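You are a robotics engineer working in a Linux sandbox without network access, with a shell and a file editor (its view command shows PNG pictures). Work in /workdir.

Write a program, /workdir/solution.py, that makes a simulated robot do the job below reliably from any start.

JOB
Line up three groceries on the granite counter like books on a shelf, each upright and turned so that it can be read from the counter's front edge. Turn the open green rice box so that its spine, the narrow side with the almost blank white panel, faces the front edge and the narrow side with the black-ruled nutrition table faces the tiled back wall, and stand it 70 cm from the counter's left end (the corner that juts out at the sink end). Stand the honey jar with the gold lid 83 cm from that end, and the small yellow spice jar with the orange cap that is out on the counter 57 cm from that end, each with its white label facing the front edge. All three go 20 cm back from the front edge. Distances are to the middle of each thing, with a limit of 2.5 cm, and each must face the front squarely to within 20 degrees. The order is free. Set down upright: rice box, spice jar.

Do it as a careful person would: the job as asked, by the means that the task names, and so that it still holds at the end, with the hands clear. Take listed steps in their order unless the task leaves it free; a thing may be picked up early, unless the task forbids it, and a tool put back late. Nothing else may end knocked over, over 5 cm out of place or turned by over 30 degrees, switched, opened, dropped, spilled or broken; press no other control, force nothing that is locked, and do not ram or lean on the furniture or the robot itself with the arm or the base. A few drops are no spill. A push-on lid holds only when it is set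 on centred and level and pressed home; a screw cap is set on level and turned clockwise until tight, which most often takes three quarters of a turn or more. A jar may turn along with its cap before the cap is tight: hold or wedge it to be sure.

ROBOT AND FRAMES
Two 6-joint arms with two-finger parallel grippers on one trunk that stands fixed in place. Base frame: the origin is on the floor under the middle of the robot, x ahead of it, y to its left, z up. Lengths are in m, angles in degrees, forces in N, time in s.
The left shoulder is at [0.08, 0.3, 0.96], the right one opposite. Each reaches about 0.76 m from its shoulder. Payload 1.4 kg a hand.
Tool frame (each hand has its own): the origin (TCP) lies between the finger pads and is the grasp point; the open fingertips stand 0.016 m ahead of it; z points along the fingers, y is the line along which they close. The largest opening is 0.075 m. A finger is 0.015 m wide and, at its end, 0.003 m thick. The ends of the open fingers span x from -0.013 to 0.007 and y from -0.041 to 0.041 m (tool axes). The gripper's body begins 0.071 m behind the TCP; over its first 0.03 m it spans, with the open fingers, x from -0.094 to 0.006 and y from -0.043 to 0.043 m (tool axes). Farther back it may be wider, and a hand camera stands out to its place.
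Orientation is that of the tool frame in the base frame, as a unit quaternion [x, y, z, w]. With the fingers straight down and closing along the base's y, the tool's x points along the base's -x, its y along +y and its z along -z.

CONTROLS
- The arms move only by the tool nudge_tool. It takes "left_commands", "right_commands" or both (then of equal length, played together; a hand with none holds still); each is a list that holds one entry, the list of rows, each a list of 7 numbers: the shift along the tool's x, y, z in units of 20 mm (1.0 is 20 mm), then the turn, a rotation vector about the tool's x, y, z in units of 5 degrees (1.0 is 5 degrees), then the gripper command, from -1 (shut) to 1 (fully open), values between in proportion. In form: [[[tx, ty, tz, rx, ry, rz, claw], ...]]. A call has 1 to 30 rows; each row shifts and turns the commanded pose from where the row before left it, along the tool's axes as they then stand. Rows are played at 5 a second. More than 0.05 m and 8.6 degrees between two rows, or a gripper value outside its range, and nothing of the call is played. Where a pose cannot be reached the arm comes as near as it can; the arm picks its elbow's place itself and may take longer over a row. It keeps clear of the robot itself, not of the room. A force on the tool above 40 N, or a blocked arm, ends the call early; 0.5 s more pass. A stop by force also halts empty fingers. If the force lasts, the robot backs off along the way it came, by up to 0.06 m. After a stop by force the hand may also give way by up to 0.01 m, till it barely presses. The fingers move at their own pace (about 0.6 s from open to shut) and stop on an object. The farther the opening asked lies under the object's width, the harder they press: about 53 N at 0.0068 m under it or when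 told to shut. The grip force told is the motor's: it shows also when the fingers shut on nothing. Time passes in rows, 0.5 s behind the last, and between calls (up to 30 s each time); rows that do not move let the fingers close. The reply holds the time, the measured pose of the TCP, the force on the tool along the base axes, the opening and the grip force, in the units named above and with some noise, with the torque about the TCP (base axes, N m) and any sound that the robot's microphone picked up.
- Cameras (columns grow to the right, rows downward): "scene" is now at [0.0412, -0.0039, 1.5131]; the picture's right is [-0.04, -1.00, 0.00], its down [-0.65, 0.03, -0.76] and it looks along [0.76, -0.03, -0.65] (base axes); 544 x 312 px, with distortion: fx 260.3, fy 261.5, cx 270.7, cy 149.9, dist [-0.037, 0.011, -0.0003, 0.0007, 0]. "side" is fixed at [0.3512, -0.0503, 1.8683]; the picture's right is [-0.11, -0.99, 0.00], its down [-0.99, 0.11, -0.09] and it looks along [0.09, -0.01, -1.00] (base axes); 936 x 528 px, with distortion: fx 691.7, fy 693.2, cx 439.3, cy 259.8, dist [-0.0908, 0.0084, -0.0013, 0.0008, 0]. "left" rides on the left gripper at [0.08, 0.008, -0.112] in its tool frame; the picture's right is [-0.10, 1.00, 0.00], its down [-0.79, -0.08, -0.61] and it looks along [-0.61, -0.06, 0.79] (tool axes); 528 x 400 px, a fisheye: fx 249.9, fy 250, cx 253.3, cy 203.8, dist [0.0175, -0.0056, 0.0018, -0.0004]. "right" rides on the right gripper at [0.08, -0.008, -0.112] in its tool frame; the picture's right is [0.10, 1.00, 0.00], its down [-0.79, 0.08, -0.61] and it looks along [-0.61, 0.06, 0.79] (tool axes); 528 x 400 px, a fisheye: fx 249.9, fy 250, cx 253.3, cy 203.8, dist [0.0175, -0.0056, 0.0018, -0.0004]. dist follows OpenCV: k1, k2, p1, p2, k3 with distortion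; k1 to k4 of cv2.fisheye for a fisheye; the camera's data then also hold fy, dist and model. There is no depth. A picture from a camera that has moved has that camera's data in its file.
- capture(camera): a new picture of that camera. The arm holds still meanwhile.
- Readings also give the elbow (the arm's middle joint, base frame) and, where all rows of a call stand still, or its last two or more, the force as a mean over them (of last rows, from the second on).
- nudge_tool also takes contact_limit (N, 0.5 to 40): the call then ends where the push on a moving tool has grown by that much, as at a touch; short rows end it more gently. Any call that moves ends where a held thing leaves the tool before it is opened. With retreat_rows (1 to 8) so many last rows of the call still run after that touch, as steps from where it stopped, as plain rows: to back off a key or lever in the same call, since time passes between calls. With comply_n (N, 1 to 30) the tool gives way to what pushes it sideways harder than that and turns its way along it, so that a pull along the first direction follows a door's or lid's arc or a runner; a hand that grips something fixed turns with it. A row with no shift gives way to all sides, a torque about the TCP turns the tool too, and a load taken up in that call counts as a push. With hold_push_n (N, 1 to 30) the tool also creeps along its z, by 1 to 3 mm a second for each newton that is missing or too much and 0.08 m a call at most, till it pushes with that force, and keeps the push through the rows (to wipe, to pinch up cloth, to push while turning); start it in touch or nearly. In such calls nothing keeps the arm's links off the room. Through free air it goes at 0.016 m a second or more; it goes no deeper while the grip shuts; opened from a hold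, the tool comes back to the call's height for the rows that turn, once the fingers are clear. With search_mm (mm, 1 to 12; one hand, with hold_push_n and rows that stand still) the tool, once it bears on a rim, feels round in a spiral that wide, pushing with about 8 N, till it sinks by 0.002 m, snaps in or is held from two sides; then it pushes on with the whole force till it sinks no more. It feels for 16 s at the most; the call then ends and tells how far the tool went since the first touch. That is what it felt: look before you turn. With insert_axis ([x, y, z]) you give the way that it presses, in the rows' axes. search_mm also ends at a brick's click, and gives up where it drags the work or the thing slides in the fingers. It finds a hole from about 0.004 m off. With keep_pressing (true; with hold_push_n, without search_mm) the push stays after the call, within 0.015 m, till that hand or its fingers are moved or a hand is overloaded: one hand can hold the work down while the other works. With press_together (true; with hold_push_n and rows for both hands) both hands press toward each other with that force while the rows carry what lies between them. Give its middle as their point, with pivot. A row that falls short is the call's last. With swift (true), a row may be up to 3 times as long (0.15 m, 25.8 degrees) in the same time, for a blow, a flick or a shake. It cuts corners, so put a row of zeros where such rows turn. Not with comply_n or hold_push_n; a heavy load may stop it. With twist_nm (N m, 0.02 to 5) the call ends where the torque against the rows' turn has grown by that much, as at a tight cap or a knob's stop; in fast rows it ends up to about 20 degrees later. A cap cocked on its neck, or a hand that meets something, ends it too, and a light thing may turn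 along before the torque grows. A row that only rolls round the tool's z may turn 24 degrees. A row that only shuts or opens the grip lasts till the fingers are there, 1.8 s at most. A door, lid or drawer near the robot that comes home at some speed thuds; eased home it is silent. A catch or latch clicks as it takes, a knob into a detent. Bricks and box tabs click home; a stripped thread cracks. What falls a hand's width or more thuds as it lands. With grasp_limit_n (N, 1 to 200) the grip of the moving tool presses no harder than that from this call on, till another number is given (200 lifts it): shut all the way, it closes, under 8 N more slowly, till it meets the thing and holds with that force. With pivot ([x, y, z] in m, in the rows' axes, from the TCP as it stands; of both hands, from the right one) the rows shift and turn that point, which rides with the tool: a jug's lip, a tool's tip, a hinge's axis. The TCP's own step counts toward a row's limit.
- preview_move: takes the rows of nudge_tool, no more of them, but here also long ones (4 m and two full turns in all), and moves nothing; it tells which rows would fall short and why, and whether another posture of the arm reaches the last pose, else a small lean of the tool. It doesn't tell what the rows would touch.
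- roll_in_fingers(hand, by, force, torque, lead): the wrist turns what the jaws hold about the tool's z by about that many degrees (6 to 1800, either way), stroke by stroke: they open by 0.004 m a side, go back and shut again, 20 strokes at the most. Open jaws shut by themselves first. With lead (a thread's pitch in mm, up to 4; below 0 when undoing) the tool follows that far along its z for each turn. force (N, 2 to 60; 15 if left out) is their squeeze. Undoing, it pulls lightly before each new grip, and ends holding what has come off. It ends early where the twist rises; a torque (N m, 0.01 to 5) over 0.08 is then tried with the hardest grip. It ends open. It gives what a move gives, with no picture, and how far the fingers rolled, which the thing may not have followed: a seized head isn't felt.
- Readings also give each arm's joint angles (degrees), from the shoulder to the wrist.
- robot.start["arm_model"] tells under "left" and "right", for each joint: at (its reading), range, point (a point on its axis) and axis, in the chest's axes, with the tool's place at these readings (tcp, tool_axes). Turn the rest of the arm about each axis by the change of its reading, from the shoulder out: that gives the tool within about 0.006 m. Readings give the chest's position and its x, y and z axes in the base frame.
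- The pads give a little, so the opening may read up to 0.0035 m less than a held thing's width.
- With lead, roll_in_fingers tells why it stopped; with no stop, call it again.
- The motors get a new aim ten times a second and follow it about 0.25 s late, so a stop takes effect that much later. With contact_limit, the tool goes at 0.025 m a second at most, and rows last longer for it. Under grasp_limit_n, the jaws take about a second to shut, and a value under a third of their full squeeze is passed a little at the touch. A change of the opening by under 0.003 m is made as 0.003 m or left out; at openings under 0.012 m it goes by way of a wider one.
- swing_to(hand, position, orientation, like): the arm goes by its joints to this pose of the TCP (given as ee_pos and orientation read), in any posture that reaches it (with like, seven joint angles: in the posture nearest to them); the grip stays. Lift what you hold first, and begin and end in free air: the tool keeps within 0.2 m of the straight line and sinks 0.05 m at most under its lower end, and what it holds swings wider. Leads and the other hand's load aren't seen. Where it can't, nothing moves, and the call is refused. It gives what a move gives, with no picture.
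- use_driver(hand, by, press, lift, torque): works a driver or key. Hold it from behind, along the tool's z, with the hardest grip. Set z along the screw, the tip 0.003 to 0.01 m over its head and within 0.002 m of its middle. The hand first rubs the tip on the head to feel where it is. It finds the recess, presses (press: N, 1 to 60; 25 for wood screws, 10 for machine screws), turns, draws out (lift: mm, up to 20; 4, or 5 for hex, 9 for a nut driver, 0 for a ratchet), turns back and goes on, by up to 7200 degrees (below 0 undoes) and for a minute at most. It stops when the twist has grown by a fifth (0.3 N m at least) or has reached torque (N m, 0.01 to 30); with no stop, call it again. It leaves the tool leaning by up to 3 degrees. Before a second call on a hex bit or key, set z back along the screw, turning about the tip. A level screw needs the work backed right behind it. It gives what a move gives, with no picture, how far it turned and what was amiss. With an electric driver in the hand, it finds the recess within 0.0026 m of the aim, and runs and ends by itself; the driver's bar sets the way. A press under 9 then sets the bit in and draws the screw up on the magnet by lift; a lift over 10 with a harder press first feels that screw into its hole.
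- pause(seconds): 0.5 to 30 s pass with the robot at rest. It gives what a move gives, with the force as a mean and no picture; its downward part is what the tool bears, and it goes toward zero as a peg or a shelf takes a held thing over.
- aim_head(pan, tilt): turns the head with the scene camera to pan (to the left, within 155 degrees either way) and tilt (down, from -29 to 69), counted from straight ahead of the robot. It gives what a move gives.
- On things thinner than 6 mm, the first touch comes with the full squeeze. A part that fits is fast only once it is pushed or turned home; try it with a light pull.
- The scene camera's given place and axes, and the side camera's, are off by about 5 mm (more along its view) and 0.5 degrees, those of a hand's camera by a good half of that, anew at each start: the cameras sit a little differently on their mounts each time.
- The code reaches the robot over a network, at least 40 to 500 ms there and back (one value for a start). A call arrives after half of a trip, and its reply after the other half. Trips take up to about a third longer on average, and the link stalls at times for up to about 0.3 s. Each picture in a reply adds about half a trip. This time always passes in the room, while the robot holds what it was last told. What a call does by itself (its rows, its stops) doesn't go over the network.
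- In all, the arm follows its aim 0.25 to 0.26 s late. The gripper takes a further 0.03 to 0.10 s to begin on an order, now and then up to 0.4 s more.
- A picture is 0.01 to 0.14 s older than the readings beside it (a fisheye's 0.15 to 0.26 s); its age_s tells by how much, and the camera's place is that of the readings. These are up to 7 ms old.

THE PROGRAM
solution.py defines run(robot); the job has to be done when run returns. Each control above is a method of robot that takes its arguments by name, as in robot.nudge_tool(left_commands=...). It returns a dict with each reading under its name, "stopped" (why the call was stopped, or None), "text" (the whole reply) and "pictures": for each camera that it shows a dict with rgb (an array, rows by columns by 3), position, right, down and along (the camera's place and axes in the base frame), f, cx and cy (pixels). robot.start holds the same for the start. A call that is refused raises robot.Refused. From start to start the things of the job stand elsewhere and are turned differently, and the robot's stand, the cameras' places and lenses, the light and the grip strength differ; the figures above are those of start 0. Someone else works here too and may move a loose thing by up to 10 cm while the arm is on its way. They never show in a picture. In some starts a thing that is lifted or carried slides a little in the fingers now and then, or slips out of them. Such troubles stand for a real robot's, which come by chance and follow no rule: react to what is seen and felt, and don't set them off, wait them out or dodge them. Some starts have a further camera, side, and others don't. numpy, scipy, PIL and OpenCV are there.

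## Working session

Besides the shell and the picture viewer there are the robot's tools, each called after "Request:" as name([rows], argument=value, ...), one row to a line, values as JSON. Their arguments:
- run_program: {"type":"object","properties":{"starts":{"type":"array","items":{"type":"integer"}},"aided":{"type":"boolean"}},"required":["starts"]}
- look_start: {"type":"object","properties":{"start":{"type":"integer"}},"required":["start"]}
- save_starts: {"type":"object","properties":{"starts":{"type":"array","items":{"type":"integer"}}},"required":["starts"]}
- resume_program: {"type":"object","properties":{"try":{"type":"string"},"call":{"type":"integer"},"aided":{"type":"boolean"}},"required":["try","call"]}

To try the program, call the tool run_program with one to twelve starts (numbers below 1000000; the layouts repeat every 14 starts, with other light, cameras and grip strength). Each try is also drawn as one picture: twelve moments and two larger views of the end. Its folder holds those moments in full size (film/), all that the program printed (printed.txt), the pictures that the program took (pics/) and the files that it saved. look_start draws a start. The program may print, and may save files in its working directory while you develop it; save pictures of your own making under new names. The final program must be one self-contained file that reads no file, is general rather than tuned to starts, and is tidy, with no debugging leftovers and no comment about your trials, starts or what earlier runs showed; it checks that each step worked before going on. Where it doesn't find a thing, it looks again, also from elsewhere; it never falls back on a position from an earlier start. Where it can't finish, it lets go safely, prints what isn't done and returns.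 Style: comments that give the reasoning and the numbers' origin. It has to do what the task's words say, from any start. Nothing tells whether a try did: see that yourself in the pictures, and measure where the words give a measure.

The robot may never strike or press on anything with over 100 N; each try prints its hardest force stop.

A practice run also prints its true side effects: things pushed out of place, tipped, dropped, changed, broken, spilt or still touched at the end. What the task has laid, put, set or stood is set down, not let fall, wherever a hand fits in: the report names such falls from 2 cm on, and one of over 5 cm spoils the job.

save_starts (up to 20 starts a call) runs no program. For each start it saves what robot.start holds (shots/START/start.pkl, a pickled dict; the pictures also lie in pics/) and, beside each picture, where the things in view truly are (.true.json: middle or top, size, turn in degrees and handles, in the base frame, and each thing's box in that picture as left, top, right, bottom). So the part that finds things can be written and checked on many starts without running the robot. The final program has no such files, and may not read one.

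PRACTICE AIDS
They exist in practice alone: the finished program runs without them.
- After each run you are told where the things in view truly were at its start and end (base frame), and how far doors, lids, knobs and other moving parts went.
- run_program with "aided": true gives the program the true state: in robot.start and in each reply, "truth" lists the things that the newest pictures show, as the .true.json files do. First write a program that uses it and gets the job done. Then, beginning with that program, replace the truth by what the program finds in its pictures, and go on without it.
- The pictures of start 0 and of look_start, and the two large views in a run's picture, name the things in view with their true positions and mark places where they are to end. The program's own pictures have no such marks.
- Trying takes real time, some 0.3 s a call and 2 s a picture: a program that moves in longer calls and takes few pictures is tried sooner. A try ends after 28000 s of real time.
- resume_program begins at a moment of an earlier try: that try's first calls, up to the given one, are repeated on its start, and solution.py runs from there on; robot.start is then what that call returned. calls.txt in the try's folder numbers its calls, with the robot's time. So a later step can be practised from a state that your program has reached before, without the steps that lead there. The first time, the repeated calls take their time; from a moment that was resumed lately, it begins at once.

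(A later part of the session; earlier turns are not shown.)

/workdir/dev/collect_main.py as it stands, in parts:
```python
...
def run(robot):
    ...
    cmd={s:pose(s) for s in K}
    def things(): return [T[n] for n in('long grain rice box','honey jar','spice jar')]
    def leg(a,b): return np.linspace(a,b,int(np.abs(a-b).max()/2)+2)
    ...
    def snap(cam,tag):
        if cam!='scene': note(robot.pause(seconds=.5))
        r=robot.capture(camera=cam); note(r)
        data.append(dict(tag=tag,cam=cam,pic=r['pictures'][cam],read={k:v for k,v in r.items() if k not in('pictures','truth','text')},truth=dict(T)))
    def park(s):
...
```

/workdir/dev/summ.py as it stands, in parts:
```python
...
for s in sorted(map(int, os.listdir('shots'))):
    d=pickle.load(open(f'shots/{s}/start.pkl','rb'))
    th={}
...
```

View /workdir/pics/a.png

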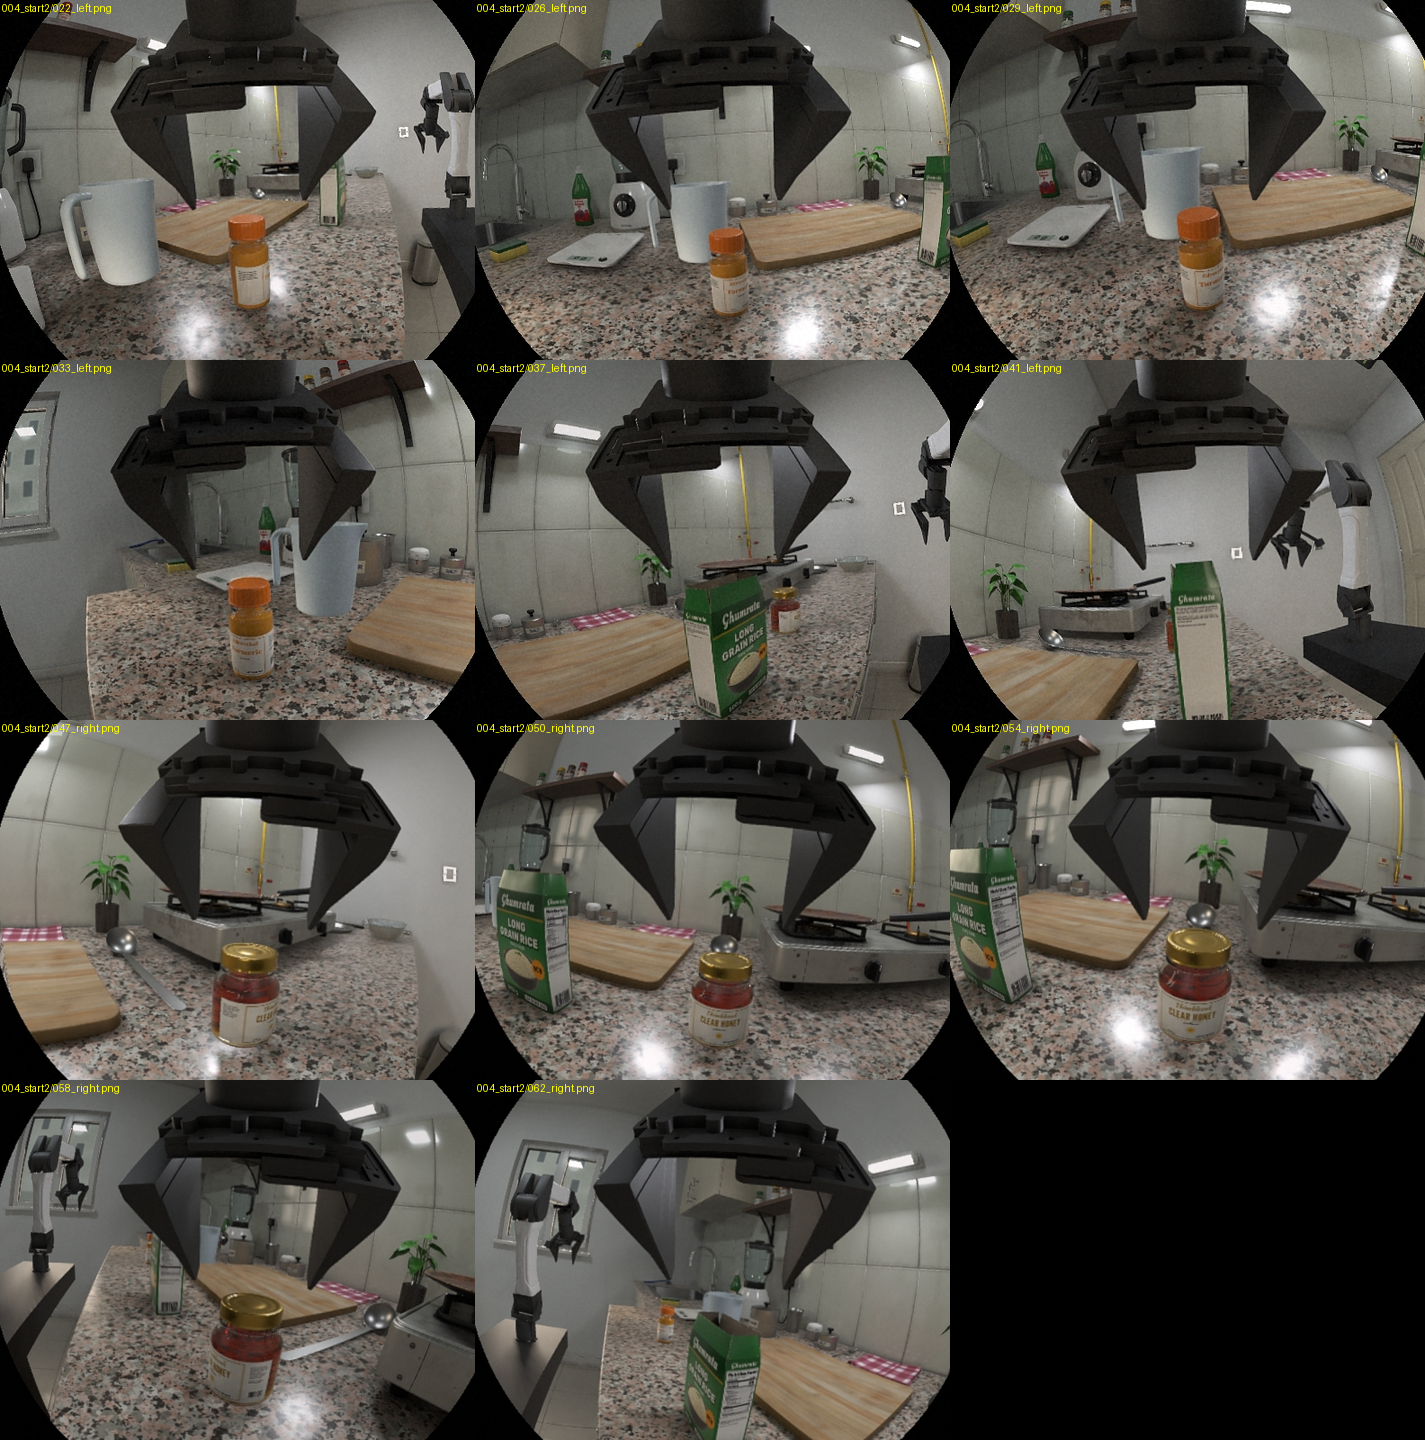

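View /workdir/pics/b.png

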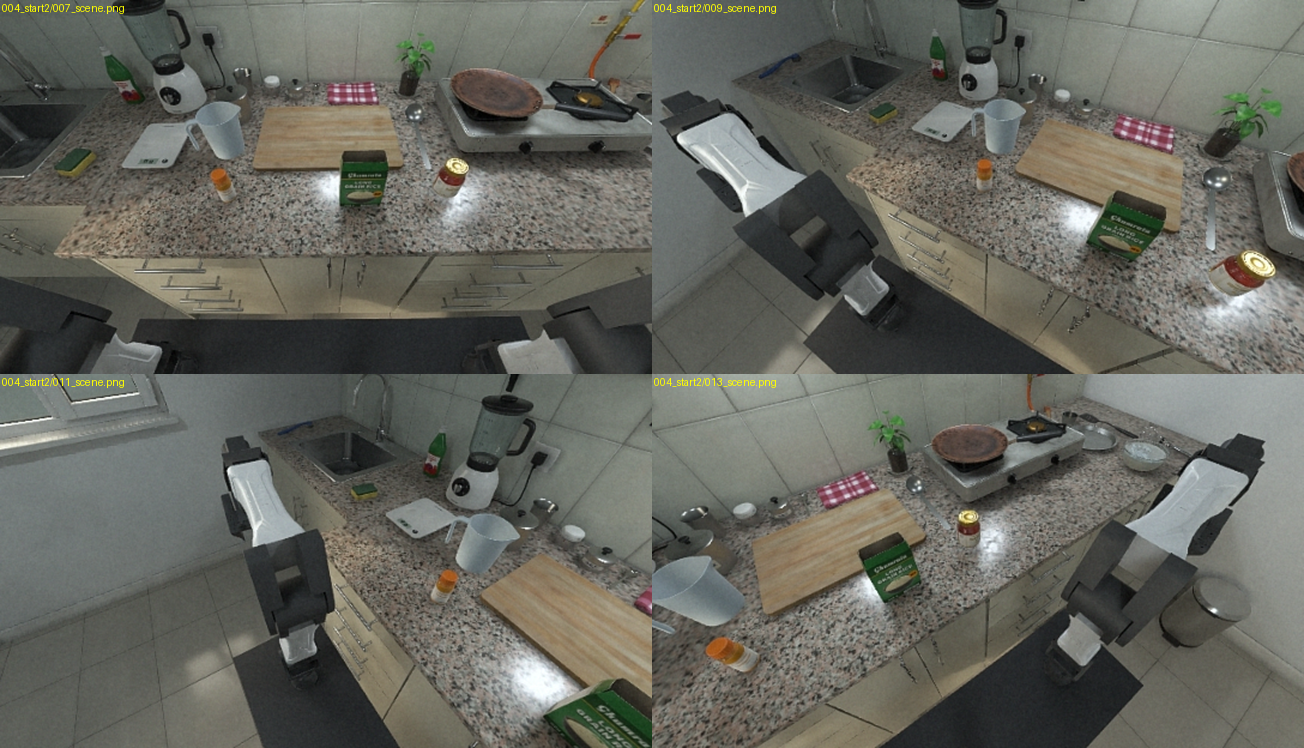

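```bash
cd /workdir; cat > dev/v1.py <<'EOF'
import cv2
import numpy as np
from scipy.spatial.transform import Rotation
TOP = 0.90

class View:
    def __init__(self, picture):
        self.rgb = np.asarray(picture["rgb"], np.float32)
        self.position = np.array(picture["position"], float)
        self.axes = Rotation.from_matrix(np.array([picture[k] for k in ("right", "down", "along")]).T).as_matrix()
        self.focal = np.array([picture["f"], picture.get("fy", picture["f"])])
        self.centre = np.array([picture["cx"], picture["cy"]])
        self.dist = np.r_[picture.get("dist", []), np.zeros(5)]
        self.fisheye = picture.get("model") == "fisheye"

    def project(self, points):
        p = (points - self.position) @ self.axes
        k = self.dist
        if self.fisheye:
            r = np.hypot(p[..., 0], p[..., 1]) + 1e-12
            t = np.arctan2(r, p[..., 2])
            t2 = t * t
            xy = p[..., :2] * (t * (1 + t2 * (k[0] + t2 * (k[1] + t2 * (k[2] + t2 * k[3])))) / r)[..., None]
            seen = t < 1.03
        else:
            x, y = (p[..., i] / np.maximum(p[..., 2], 1e-6) for i in (0, 1))
            r2 = x * x + y * y
            gain = 1 + r2 * (k[0] + r2 * (k[1] + r2 * k[4]))
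            xy = np.stack([x * gain + 2 * k[2] * x * y + k[3] * (r2 + 2 * x * x),
                           y * gain + 2 * k[3] * x * y + k[2] * (r2 + 2 * y * y)], -1)
            seen = r2 < 3.0
        pixel = xy * self.focal + self.centre
        height, width = self.rgb.shape[:2]
        seen &= (pixel > 1).all(-1) & (pixel < [width - 2, height - 2]).all(-1)
        return pixel, seen

    def sample(self, points, image=None):
        pixel, seen = self.project(points)
        image = self.rgb if image is None else image
        flat = np.where(seen[..., None], pixel, 0).astype(np.float32).reshape(-1, 2)
        count = len(flat)
        flat = np.resize(flat, (count // 1024 + 1, 1024, 2))
        values = cv2.remap(image, flat, None, cv2.INTER_LINEAR).reshape(-1, *image.shape[2:])[:count]
        return values.reshape(seen.shape + image.shape[2:]), seen
EOF
cat > dev/t.py <<'EOF'
import pickle,sys
sys.path.insert(0,'dev')
from v1 import *
D=pickle.load(open('runs/004_start2/data.pkl','rb'))['data']
xs=np.arange(0.75,0.2,-0.002); ys=np.arange(0.85,-0.45,-0.002)
G=np.stack(list(np.meshgrid(xs,ys,indexing='ij'))+[np.full((len(xs),len(ys)),TOP)],-1)
out=[]
for i in (0,1,4,6,7,13):
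    v=View(D[i]['pic']); im,seen=v.sample(G); im=(im*seen[...,None]).astype(np.uint8).copy()
    st=D[i]['truth']['counter front strip']['top']
    cv2.drawMarker(im,(int(round((0.85-(st[1]+1.01))/.002)),int(round((0.75-(st[0]-.13))/.002))),(0,255,0),cv2.MARKER_TILTED_CROSS,10)
    out.append(im)
M=np.vstack([np.hstack(out[k:k+2]) for k in (0,2,4)])
cv2.imwrite('pics/a.png',M[...,::-1])
EOF
python3 dev/t.py
```

```text
(no output)
```

View /workdir/pics/a.png

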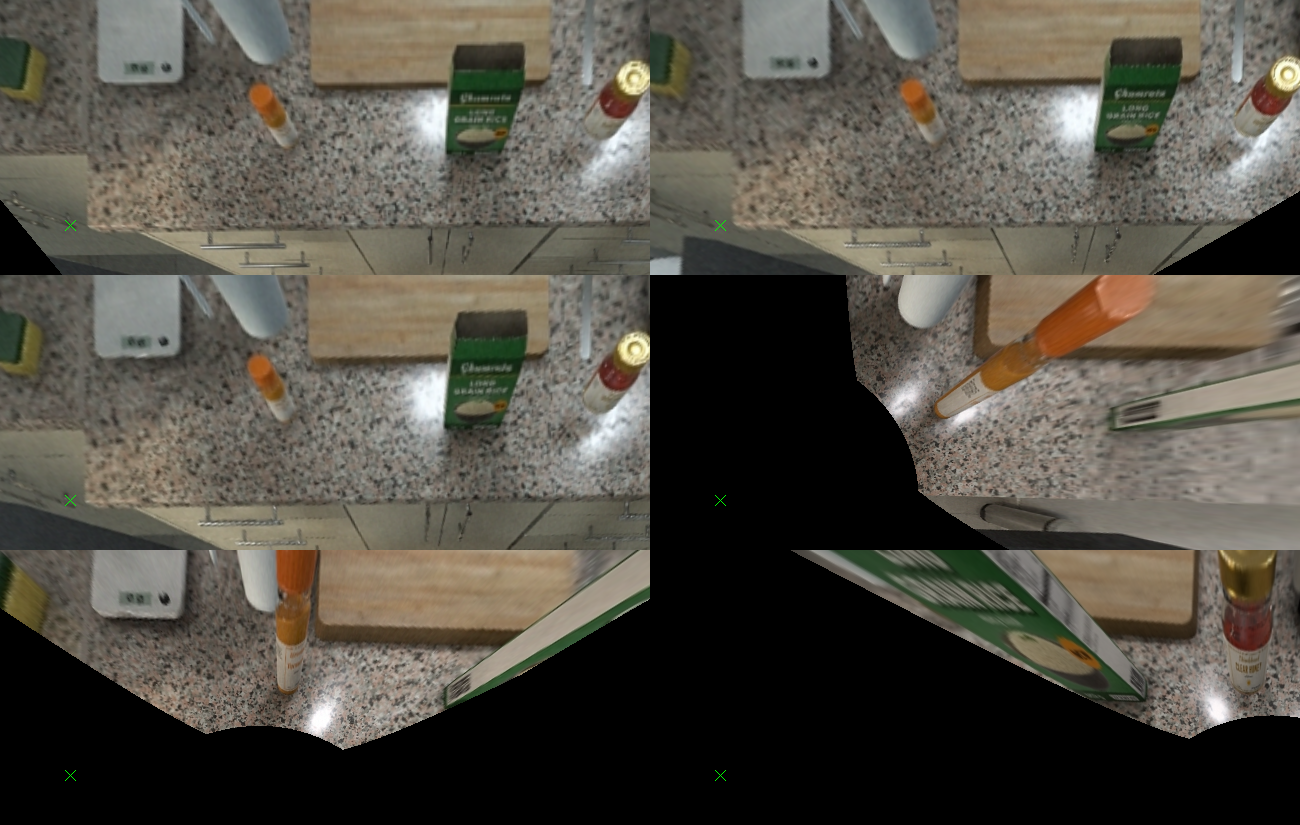

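```bash
cd /workdir; cat > dev/t.py <<'EOF'
import pickle,sys,json
sys.path.insert(0,'dev')
from v1 import *
def crop(v,st,tag):
    cx,cy=st[0]-.13,st[1]+1.01
    xs=cx+np.arange(0.2,-0.06,-0.001); ys=cy+np.arange(0.08,-0.12,-0.001)
    G=np.stack(list(np.meshgrid(xs,ys,indexing='ij'))+[np.full((len(xs),len(ys)),TOP)],-1)
    im,seen=v.sample(G); 
    if not seen[200,100] and not seen[120,100]: return None
    im=np.clip(im*seen[...,None]*1.4,0,255).astype(np.uint8).copy()
    cv2.drawMarker(im,(80,200),(0,255,0),cv2.MARKER_CROSS,14); cv2.drawMarker(im,(80,100),(0,255,0),cv2.MARKER_CROSS,14)
    cv2.putText(im,tag,(2,12),0,.45,(255,255,0))
    return im
out=[]
for s in range(14):
    d=pickle.load(open(f'shots/{s}/start.pkl','rb'))
    st=[t for t in json.load(open(f'shots/{s}/pics/000_scene.true.json'))['things'] if 'strip' in t['name']][0]['top']
    for c in('scene','side'):
        im=crop(View(d['pictures'][c]),st,f'{s} {c}')
        if im is not None: out.append(im)
for s in(1,2,3):
    D=pickle.load(open(f'runs/004_start{s}/data.pkl','rb'))['data']
    for i in(0,1):
        im=crop(View(D[i]['pic']),D[i]['truth']['counter front strip']['top'],f'run{s} {D[i]["tag"]}')
        if im is not None: out.append(im)
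while len(out)%7: out.append(out[0]*0)
M=np.vstack([np.hstack(out[k:k+7]) for k in range(0,len(out),7)])
cv2.imwrite('pics/a.png',M[...,::-1])
EOF
python3 dev/t.py
```

```text
(no output)
```

View /workdir/pics/a.png

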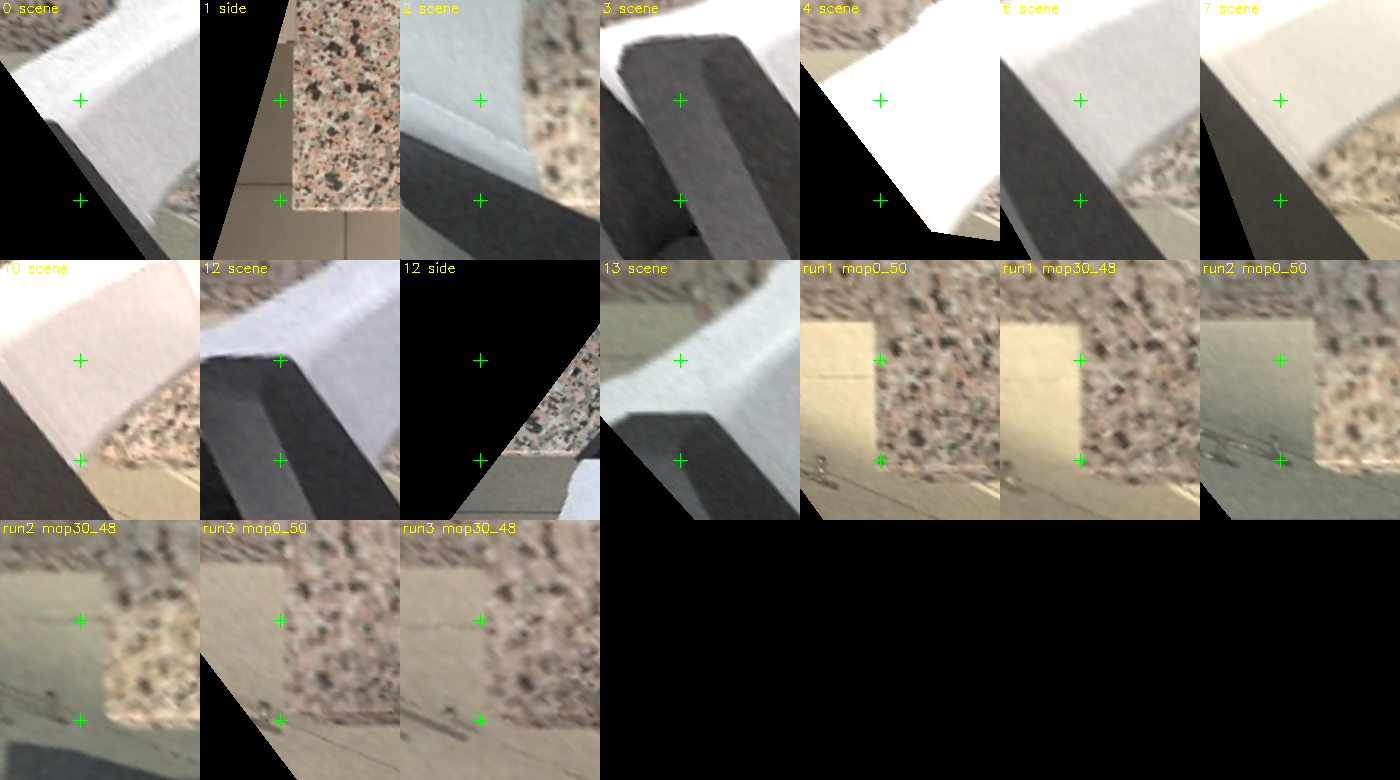

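```bash
cd /workdir; cat > dev/v2.py <<'EOF'
from v1 import *
from scipy.optimize import least_squares
import copy
CELL = 0.002
def moved(view, change):
    v = copy.copy(view)
    v.position = view.position + view.axes @ change[:3]
    v.axes = view.axes @ Rotation.from_rotvec(change[3:6]).as_matrix()
    return v
def blur(im, s): return cv2.GaussianBlur(im, (0, 0), s)
def grid(x0, x1, y0, y1, cell=CELL, z=TOP):
    x, y = np.meshgrid(np.arange(x0, x1, cell), np.arange(y0, y1, cell), indexing="ij")
    return np.stack([x, y, np.full_like(x, z)], -1)
def speckle(view, G):
    rgb, seen = view.sample(G)
    grey = np.log(rgb.mean(-1) + 15)
    w = seen.astype(np.float32)
    soft = lambda im, s: blur(im * w, s) / (blur(w, s) + 1e-6)
    fine = soft(grey, 0.9) - soft(grey, 4)
    return fine / np.sqrt(soft(fine * fine, 8) + 0.02 ** 2) * w, seen
def matches(a, ok_a, b, ok_b, G, reach, half=12, stride=10, least=0.5):
    out = []
    for i in range(half + reach, a.shape[0] - half - reach, stride):
        for j in range(half + reach, a.shape[1] - half - reach, stride):
            w = np.s_[i - half:i + half + 1, j - half:j + half + 1]
            if not ok_a[i, j] or not ok_b[i, j] or ok_a[w].mean() < 0.8: continue
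            s = cv2.matchTemplate(b[i - half - reach:i + half + reach + 1, j - half - reach:j + half + reach + 1], a[w], cv2.TM_CCOEFF_NORMED)
            _, best, _, (v, u) = cv2.minMaxLoc(s)
            if best < least or min(u, v) == 0 or max(u, v) == 2 * reach: continue
            du = 0.5 * (s[u - 1, v] - s[u + 1, v]) / (s[u - 1, v] - 2 * best + s[u + 1, v] - 1e-9)
            dv = 0.5 * (s[u, v - 1] - s[u, v + 1]) / (s[u, v - 1] - 2 * best + s[u, v + 1] - 1e-9)
            out.append([*G[i, j], *(G[i, j] + CELL * np.array([u + du - reach, v + dv - reach, 0])), best])
    return np.array(out).reshape(-1, 7)
def ground(view, rays):
    d = rays @ view.axes.T
    return view.position + d * ((TOP - view.position[2]) / d[:, 2:])
def rays(view, pts): return (pts - view.position) @ view.axes
def calibrate(views, G, ok, verbose=False):
    change = np.zeros(6)
    for reach in (12, 3):
        vs = [moved(v, change) for v in views]
        sp = [speckle(v, G) for v in vs]
        pairs = []
        for i in range(len(vs)):
            for j in range(i):
                m = matches(sp[i][0], sp[i][1] & ok, sp[j][0], sp[j][1], G, reach, stride=16, least=0.7)
                pairs.append((i, j, rays(vs[i], m[:, :3]), rays(vs[j], m[:, 3:6])))
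        def res(c):
            vs = [moved(v, c) for v in views]
            return np.concatenate([(ground(vs[i], a) - ground(vs[j], b))[:, :2].ravel() / 0.0005 for i, j, a, b in pairs] + [c[:3] / 0.005, c[3:] / 0.009])
        f = least_squares(res, change, loss='cauchy', x_scale=0.01)
        change = f.x
        if verbose: print('  n', len(f.fun) // 2, 'med', np.median(np.abs(f.fun)) * .5, 'mm', change[:3] * 1000, np.degrees(change[3:]), 'sd', np.sqrt(np.diag(np.linalg.inv(f.jac.T @ f.jac))) * [1e3, 1e3, 1e3, 57, 57, 57])
    return change
EOF
cat > dev/t.py <<'EOF'
import pickle,sys,json,time
sys.path.insert(0,'dev')
from v2 import *
np.set_printoptions(precision=2,suppress=True,linewidth=200)
out=[]
for s in(1,2,3):
    D=pickle.load(open(f'runs/004_start{s}/data.pkl','rb'))['data']
    st=D[0]['truth']['counter front strip']['top']; cx,cy=st[0]-.13,st[1]+1.01
    G=grid(cx-.05,cx+.35,cy-1.5,cy+.1)
    ok=(G[...,0]>cx+.02)&(G[...,0]<cx+.27)&(G[...,1]<cy-.02)
    vs=[View(d['pic']) for d in D[:6]]
    t=time.time(); c=calibrate(vs,G,ok,True); print(time.time()-t)
    for i in (0,1):
        v=moved(vs[i],c)
        xs=cx+np.arange(0.2,-0.06,-0.001); ys=cy+np.arange(0.08,-0.12,-0.001)
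        G=np.stack(list(np.meshgrid(xs,ys,indexing='ij'))+[np.full((len(xs),len(ys)),TOP)],-1)
        im,seen=v.sample(G); im=np.clip(im*seen[...,None]*1.4,0,255).astype(np.uint8).copy()
        cv2.drawMarker(im,(80,200),(0,255,0),cv2.MARKER_CROSS,14); cv2.drawMarker(im,(80,100),(0,255,0),cv2.MARKER_CROSS,14); out.append(im)
cv2.imwrite('pics/a.png',np.hstack(out)[...,::-1])
EOF
python3 dev/t.py
```

```text
  n 2819 med 0.20275497323279934 mm [ 4.63 -1.72  9.83] [-0.15  0.51  0.37] sd [0.06 0.08 0.03 0.   0.   0.  ]
  n 2622 med 0.14917015348334117 mm [ 4.63 -1.71  9.87] [-0.16  0.51  0.37] sd [0.06 0.08 0.03 0.   0.   0.  ]
1.478349208831787
  n 3120 med 0.21096570167412898 mm [ 1.2   0.92 -4.81] [-0.05 -0.49  0.73] sd [0.06 0.08 0.04 0.   0.   0.  ]
  n 2970 med 0.17162062833056546 mm [ 1.23  0.99 -4.79] [-0.05 -0.49  0.73] sd [0.06 0.08 0.03 0.   0.   0.  ]
1.5460453033447266
  n 3139 med 0.218686591201403 mm [0.52 4.43 1.68] [ 0.03  0.09 -0.27] sd [0.06 0.08 0.03 0.   0.   0.  ]
  n 2882 med 0.16173101363015085 mm [0.48 4.46 1.72] [ 0.03  0.09 -0.27] sd [0.06 0.08 0.03 0.   0.   0.  ]
1.5483448505401611
```

View /workdir/pics/a.png

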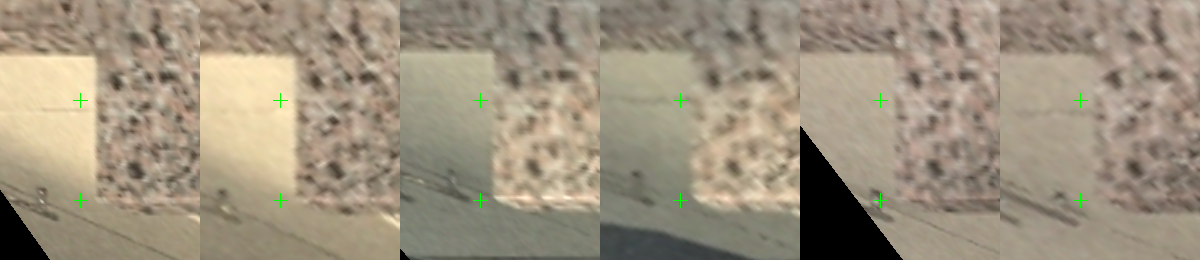

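```bash
cd /workdir; cat >> dev/v2.py <<'EOF'

class Map:
    def __init__(self, views, G, ok):
        self.G = G
        total, count = 0, 0
        for v in views:
            s, seen = speckle(v, G)
            total, count = total + s, count + seen
        self.speckle = (total / np.maximum(count, 1)).astype(np.float32)
        self.ok = ok & (count > 0)

    def locate(self, view, verbose=False):
        G = self.G
        look = view.position + 0.17 * view.axes[:, 2] / np.linalg.norm(view.axes[:2, 2])
        j = int((look[1] - G[0, 0, 1]) / CELL)
        w = np.s_[:, max(0, j - 130):j + 130]
        G, ref, ok = G[w], self.speckle[w], self.ok[w]
        rng = np.random.default_rng(0)
        change = np.zeros(6); 
        for reach in (22, 8, 3):
            v = moved(view, change)
            s, seen = speckle(v, G)
            steep = v.position[2] - TOP > 0.25 * np.linalg.norm(G - v.position, axis=-1)
            m = matches(s, seen & steep & ok, ref, ok, G, reach, half=10, stride=6, least=0.45)
            if len(m) < 12: return None, 0
            a, b = rays(v, m[:, :3]), m[:, 3:6]
            use = np.ones(len(m), bool)
            if reach > 10:
                X = np.c_[m[:, :2], np.ones(len(m))]; best = 0
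                for _ in range(300):
                    k = rng.choice(len(m), 3, replace=False)
                    A = np.linalg.lstsq(X[k], b[k, :2], rcond=None)[0]
                    if np.abs(A[:2] - np.eye(2)).max() > 0.35: continue
                    inl = np.linalg.norm(X @ A - b[:, :2], axis=1) < 0.003
                    if inl.sum() > best: best, use = inl.sum(), inl
            def res(c, use=use):
                return np.r_[(ground(moved(view, c), a[use]) - b[use])[:, :2].ravel() / 0.001, c[:3] / 0.01, c[3:] / 0.06]
            change = least_squares(res, change, x_scale=0.01, loss='soft_l1' if reach > 10 else 'cauchy').x
            e = np.linalg.norm(res(change, np.ones(len(m), bool))[:-6].reshape(-1, 2), axis=1)
            if verbose: print('     ', reach, len(m), use.sum(), (e < 1.5).sum(), np.median(e).round(2), np.median(m[:, 6]).round(2), change[:3] * 1000, np.degrees(change[3:]))
        return moved(view, change), int((e < 1.5).sum())
EOF
cat > dev/t.py <<'EOF'
import pickle,sys,json,time
sys.path.insert(0,'dev')
from v2 import *
np.set_printoptions(precision=1,suppress=True,linewidth=200)
for s in(1,2,3):
    D=pickle.load(open(f'runs/004_start{s}/data.pkl','rb'))['data']
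    st=D[0]['truth']['counter front strip']['top']; cx,cy=st[0]-.13,st[1]+.995
    G=grid(cx-.08,cx+.37,cy-1.5,cy+.1)
    ok=(G[...,0]>cx+.015)&(G[...,0]<cx+.28)&(G[...,1]<cy-.02)
    vs=[View(d['pic']) for d in D[:6]]
    c=calibrate(vs,G,ok); M=Map([moved(v,c) for v in vs],G,ok)
    for d in D[6:-1]:
        t=time.time(); v0=View(d['pic']); v,n=M.locate(v0)
        if v is None: print(s,d['cam'],d['tag'],'fail'); continue
        tcp=np.array(d['read'][d['cam']+'_ee_pos']); E=v.axes@v0.axes.T
        print(s,d['cam'],d['tag'][:5],n,'dcam',(v.position-v0.position)*1000,'dtcp',(v.position+E@(tcp-v0.position)-tcp)*1000,'rot',np.degrees(Rotation.from_matrix(E).as_rotvec()),'intool',np.degrees(Rotation.from_quat(d['read'][d['cam']+'_orientation']).inv().apply(Rotation.from_matrix(E).as_rotvec())),round(time.time()-t,1))
        d['view']=v
    for d,v in zip(D[:6],vs): d['view']=moved(v,c)
    pickle.dump(D,open(f'dev/loc{s}.pkl','wb'))
EOF
python3 dev/t.py
```

```text
Traceback (most recent call last):
  File "/workdir/dev/t.py", line 15, in <module>
    tcp=np.array(d['read'][d['cam']+'_ee_pos']); E=v.axes@v0.axes.T
                 ~~~~~~~~~^^^^^^^^^^^^^^^^^^^^
KeyError: 'left_ee_pos'
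```

```bash
cd /workdir; python3 - <<'EOF'
import re
s=open('dev/t.py').read()
s=s.replace("tcp=np.array(d['read'][d['cam']+'_ee_pos']);","S=pickle.load(open(f'shots/{s}/start.pkl','rb')); vm=View(S['pictures'][d['cam']]); RT=v0.axes@vm.axes.T@Rotation.from_quat(S[d['cam']+'_orientation']).as_matrix(); tcp=v0.position+v0.axes@vm.axes.T@(S[d['cam']+'_ee_pos']-vm.position);")
s=s.replace("Rotation.from_quat(d['read'][d['cam']+'_orientation']).inv()","Rotation.from_matrix(RT).inv()")
open('dev/t.py','w').write(s)
EOF
python3 dev/t.py; python3 -c "
import pickle
print(pickle.load(open('runs/004_start1/data.pkl','rb'))['data'][7]['read'])"
```

```text
1 left spice 287 dcam [ 0.3 -1.9 -0.2] dtcp [-0.8 -2.6  0.2] rot [-1.   1.3 -0.4] intool [ 1.4 -0.1 -1. ] 0.2
1 left spice 420 dcam [ 0.8  2.6 -0.7] dtcp [ 0.1  0.5 -5.6] rot [ 0.9  2.  -1. ] intool [0.2 2.  1.3] 0.3
1 left spice 393 dcam [0.8 1.5 0.6] dtcp [-0.6 -0.8 -4.1] rot [ 0.5  2.  -1.2] intool [0.4 2.  1.2] 0.2
1 left long  172 dcam [ 3.   2.2 -1.6] dtcp [ 1.5  1.2 -6.5] rot [ 1.5  1.4 -0.8] intool [0.6 2.1 0.4] 0.2
1 left long  96 dcam [ 0.9 -2.  -0. ] dtcp [ 0.3 -1.9  0.4] rot [-0.1  1.4 -0.5] intool [ 1.1 -0.1 -1. ] 0.1
1 right honey 338 dcam [-5.1  1.7 -0.7] dtcp [-2.4  4.5 -4.8] rot [-1.3  4.2  2. ] intool [ 1.2  1.4 -4.5] 0.2
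1 right honey 400 dcam [-2.5  1.7 -2.2] dtcp [-3.6  6.5 -8.6] rot [-0.3  2.7  2.1] intool [-1.3  2.7 -1.6] 0.2
1 right honey 342 dcam [-2.6 -0.3  0.8] dtcp [-4.6  4.3 -5.6] rot [-0.2  2.7  2. ] intool [-1.1  2.7 -1.7] 0.2
1 right long  94 dcam [ 0.7 -6.9 -3.9] dtcp [-2.6 -5.3 -8.8] rot [-1.6  1.4  1.5] intool [-1.4  2.1 -0.6] 0.2
2 left spice 352 dcam [-7.7  8.2  2.8] dtcp [-5.5  9.9 -0.2] rot [0.7 1.3 1.3] intool [-0.5  1.3 -1.3] 0.2
2 left spice 492 dcam [-10.4  -2.1   1.2] dtcp [-10.1   2.7   2.5] rot [ 0.2 -0.6  2. ] intool [-1.6 -0.6 -1.2] 0.3
2 left spice 451 dcam [-9.9 -3.5  3.1] dtcp [-9.4  0.7  4.4] rot [ 0.5 -0.6  1.7] intool [-1.5 -0.6 -1. ] 0.3
2 left spice 378 dcam [-3.7 -8.7  0.3] dtcp [-5.2 -6.6  5.7] rot [ 1.5 -1.8  1.1] intool [-0.3 -2.3 -1.2] 0.2
2 left long  162 dcam [-9.3  5.5  1.3] dtcp [-5.3  8.7  0.5] rot [ 0.6 -0.3  2.1] intool [-2.1  0.3 -0.7] 0.2
2 left long  166 dcam [-2.8  7.9 -0.5] dtcp [ 0.9  7.1 -4.1] rot [1.6 0.7 1.4] intool [-1.   1.6 -1.2] 0.2
2 right honey 317 dcam [-4.6  3.3  3.2] dtcp [-2.   5.5  2.9] rot [-0.2  0.5  1.5] intool [-0.8  0.1 -1.4] 0.2
2 right honey 326 dcam [-4.8  0.7  2.4] dtcp [-4.8  3.7  4. ] rot [-1.7 -0.8  1.4] intool [ 0.  -0.8 -2.2] 0.2
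2 right honey 284 dcam [-4.5 -0.1  2.3] dtcp [-4.2  2.4  4. ] rot [-1.4 -0.8  1.4] intool [ 0.2 -0.8 -2. ] 0.2
2 right honey 257 dcam [-2.1 -0.5  2.3] dtcp [-4.5  0.9  2. ] rot [-1.5 -2.2  1.6] intool [ 0.7 -0.  -3. ] 0.2
2 right long  117 dcam [-3.6 -1.1  4. ] dtcp [-5.6 -0.1  3.8] rot [-1.4 -2.7  1. ] intool [ 1.  -0.1 -3. ] 0.1
3 left spice 307 dcam [-3.  -1.6 -2. ] dtcp [-0.5 -0.2  0.3] rot [-1.8  1.1  1.4] intool [ 0.2 -0.9 -2.4] 0.2
3 left spice 496 dcam [-0.5 -1.8 -1.7] dtcp [-0.6 -0.6 -3.5] rot [-1.7  0.9  0.7] intool [ 0.6  0.9 -1.7] 0.3
3 left spice 454 dcam [-0.3 -0.9 -1.3] dtcp [-0.7  0.2 -3. ] rot [-1.7  0.8  0.9] intool [ 0.7  0.8 -1.8] 0.2
3 left spice 388 dcam [ 2.3  0.  -0.9] dtcp [-0.   1.2 -3.9] rot [-1.3  0.3  1.2] intool [-0.5  1.3 -1.2] 0.2
3 left long  177 dcam [-2.3  0.3 -2.5] dtcp [-1.   1.2 -4.2] rot [-0.6  1.9  0.7] intool [ 0.5  0.8 -1.9] 0.2
3 left long  120 dcam [-3.2 -0.7 -1.1] dtcp [-0.5 -0.6  0.2] rot [-0.5  2.2  0.7] intool [ 0.3 -0.4 -2.3] 0.1
3 right honey 302 dcam [-1.5 -1.9 -1.3] dtcp [-2.8 -2.4 -5.2] rot [ 2.1 -0.  -0.7] intool [-0.3  1.7  1.4] 0.2
3 right honey 426 dcam [-2.5 -1.  -2.9] dtcp [-2.6  0.3 -2.5] rot [ 2.1 -0.1  0.4] intool [-1.6 -0.1  1.4] 0.3
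3 right honey 384 dcam [-2.3 -1.4 -2.7] dtcp [-2.3  0.1 -2.2] rot [ 2.2 -0.   0.1] intool [-1.7 -0.   1.4] 0.3
3 right honey 245 dcam [-2.6 -0.9 -3.7] dtcp [-1.3 -0.8  1. ] rot [ 2.4  0.2 -0.6] intool [-0.6 -1.9  1.5] 0.2
3 right long  82 dcam [-2.6 -3.6 -5.5] dtcp [-2.9 -3.5 -2.9] rot [1.9 1.3 0.2] intool [-1.3 -1.   1.6] 0.1
{'stopped': None, 'taken': ''}
```

```bash
cd /workdir; cat > dev/t.py <<'EOF'
import pickle,sys,json,time
sys.path.insert(0,'dev')
from v2 import *
D={s:pickle.load(open(f'dev/loc{s}.pkl','rb')) for s in(1,2,3)}
def tile(im,seen,tag,H):
    im=np.clip(im*seen[...,None]*1.4,0,255).astype(np.uint8).copy()
    for z in range(0,200,10): cv2.line(im,(0,int((H-z/1000)*3000)),(10 if z%50 else 25,int((H-z/1000)*3000)),(0,255,0))
    cv2.putText(im,tag,(30,12),0,.45,(255,255,0)); return im
out=[];un=[]
for n,r in(('spice jar',.0215),('honey jar',.035)):
    row=[];acc=0;wt=0
    for s in D:
        for k,d in enumerate(D[s]):
            if d['tag']!=n: continue
            v=d['view']; t=d['truth'][n]; c=np.array(t['centre']); c[2]=TOP
            e=c-v.position; e[2]=0; e/=np.linalg.norm(e); side=np.cross(e,[0,0,1])
            zz,uu=np.meshgrid(np.arange(.115,-.015,-1/3000),np.arange(-.045,.045,1/3000),indexing='ij')
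            im,seen=v.sample(c+uu[...,None]*side+zz[...,None]*[0,0,1])
            im=tile(im,seen,f'{s} {k} h{v.position[2]-TOP:.2f}',.115)
            for x in(-r,r): cv2.line(im,(int((x+.045)*3000),250),(int((x+.045)*3000),300),(0,255,255))
            row.append(im)
            zz,aa=np.meshgrid(np.arange(.11,-.005,-1/3000),np.radians(np.arange(-180,180,.5)),indexing='ij')
            A=aa+np.radians(t['yaw']-90); N=np.stack([np.cos(A),np.sin(A),0*A],-1)
            P=c+r*N+zz[...,None]*[0,0,1]; im,seen=v.sample(P)
            to=v.position-P; to[...,2]=0; w=np.maximum((to*N).sum(-1)/np.linalg.norm(to,axis=-1),0)**8*seen
            acc=acc+im*w[...,None]; wt=wt+w
    out.append(np.hstack([row[i] for i in(1,2,4,5,9)]))
    im=tile(acc/(wt[...,None]+1e-9),wt>0,n,.11)
    for a in range(-180,180,30): cv2.line(im,((a+180)*2,330),((a+180)*2,345),(0,255,0))
    un.append(im)
A=np.vstack(out); B=np.hstack(un)
cv2.imwrite('pics/a.png',np.vstack([np.pad(A,((0,0),(0,B.shape[1]-A.shape[1]),(0,0))),B])[...,::-1])
EOF
python3 dev/t.py
```

```text
(no output)
```

View /workdir/pics/a.png

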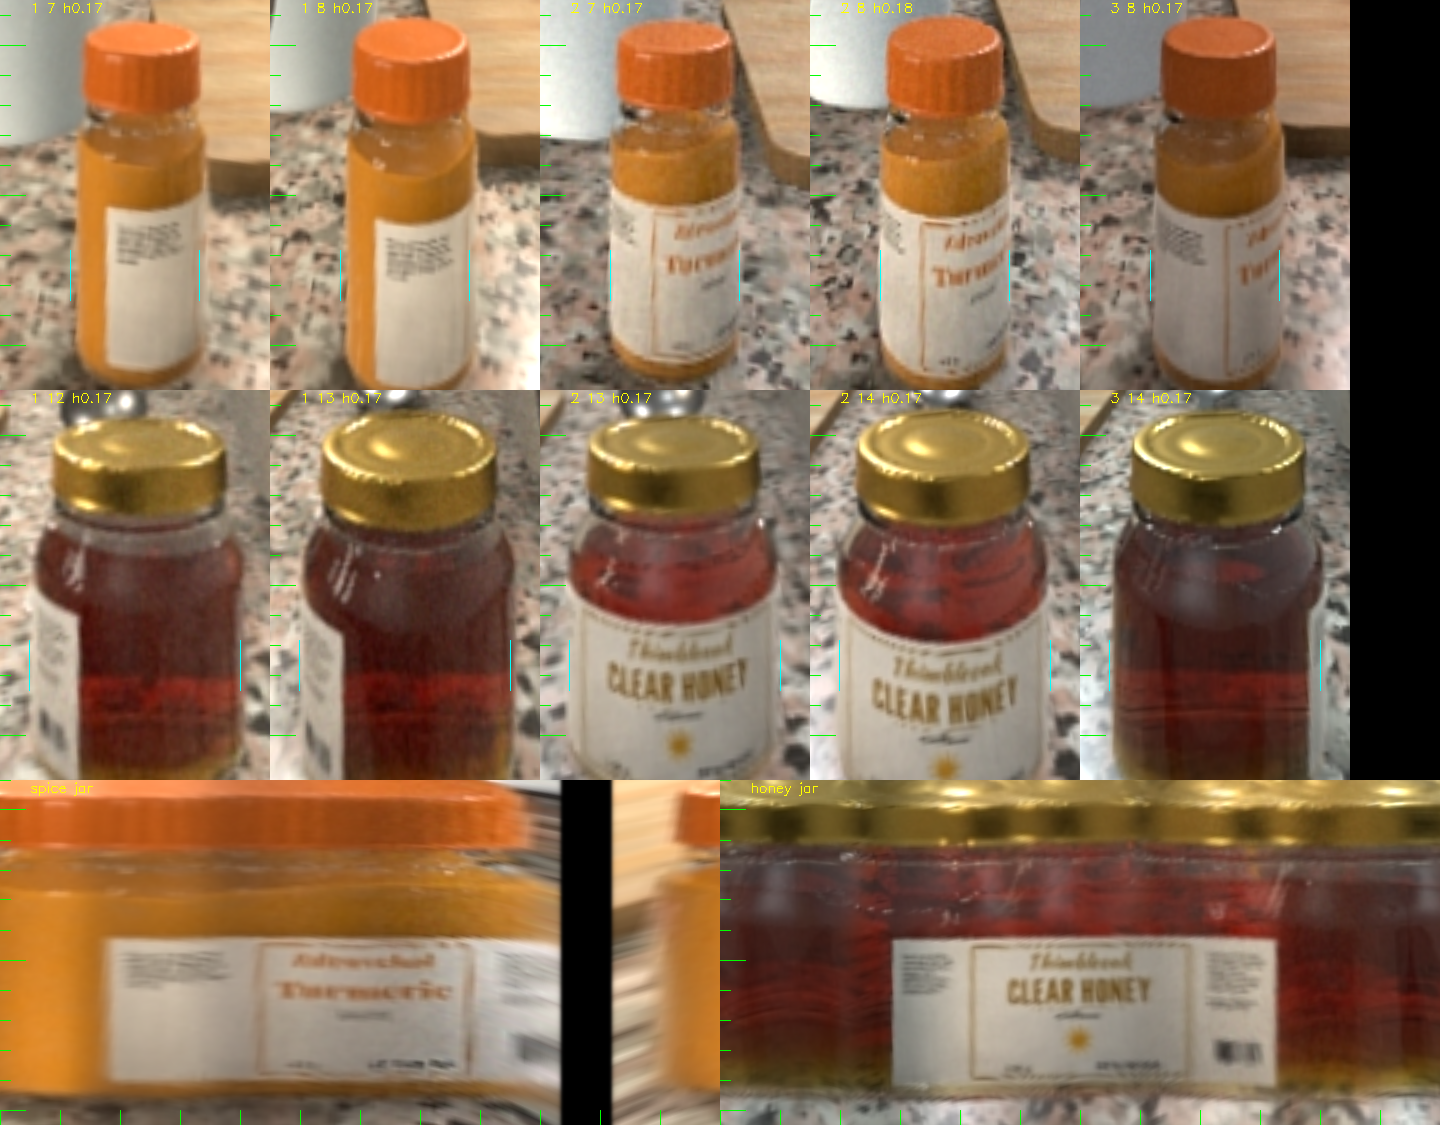

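```bash
cd /workdir; cat > dev/t.py <<'EOF'
import pickle,sys,json,time
sys.path.insert(0,'dev')
from v2 import *
D={s:pickle.load(open(f'dev/loc{s}.pkl','rb')) for s in(1,2,3)}
n='long grain rice box'
def face(d,normal,half,off,tag):
    v=d['view']; c=np.array(d['truth'][n]['centre']); c[2]=TOP; N=np.array(normal,float); side=np.cross([0,0,1],N)
    zz,uu=np.meshgrid(np.arange(.215,-.01,-1/2000),np.arange(-half-.012,half+.012,1/2000),indexing='ij')
    im,seen=v.sample(c+off*N+uu[...,None]*side+zz[...,None]*[0,0,1])
    im=np.clip(im*seen[...,None]*1.4,0,255).astype(np.uint8).copy()
    for z in range(0,220,10): cv2.line(im,(0,int((.215-z/1000)*2000)),(8 if z%50 else 20,int((.215-z/1000)*2000)),(0,255,255))
    for x in(.012,2*half+.012): cv2.line(im,(int(x*2000),250),(int(x*2000),280),(255,0,255))
    cv2.putText(im,tag,(22,12),0,.45,(255,255,0)); return im
out=[]
for s in D:
    for k,d in enumerate(D[s]):
        if d['tag']==n and d['cam']=='left' and s<3: out.append(face(d,[0,1,0],.024,.0575,f'{s} {k}'))
        if d['tag']==n and d['cam']=='right' and s>1: out.append(face(d,[0,-1,0],.024,.0575,f'{s} {k}'))
out.append(face(D[2][0],[-1,0,0],.0575,.024,'scene'))
out.append(face(D[2][10],[-1,0,0],.0575,.024,'left'))
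cv2.imwrite('pics/a.png',np.hstack(out)[...,::-1])
EOF
python3 dev/t.py
```

```text
(no output)
```

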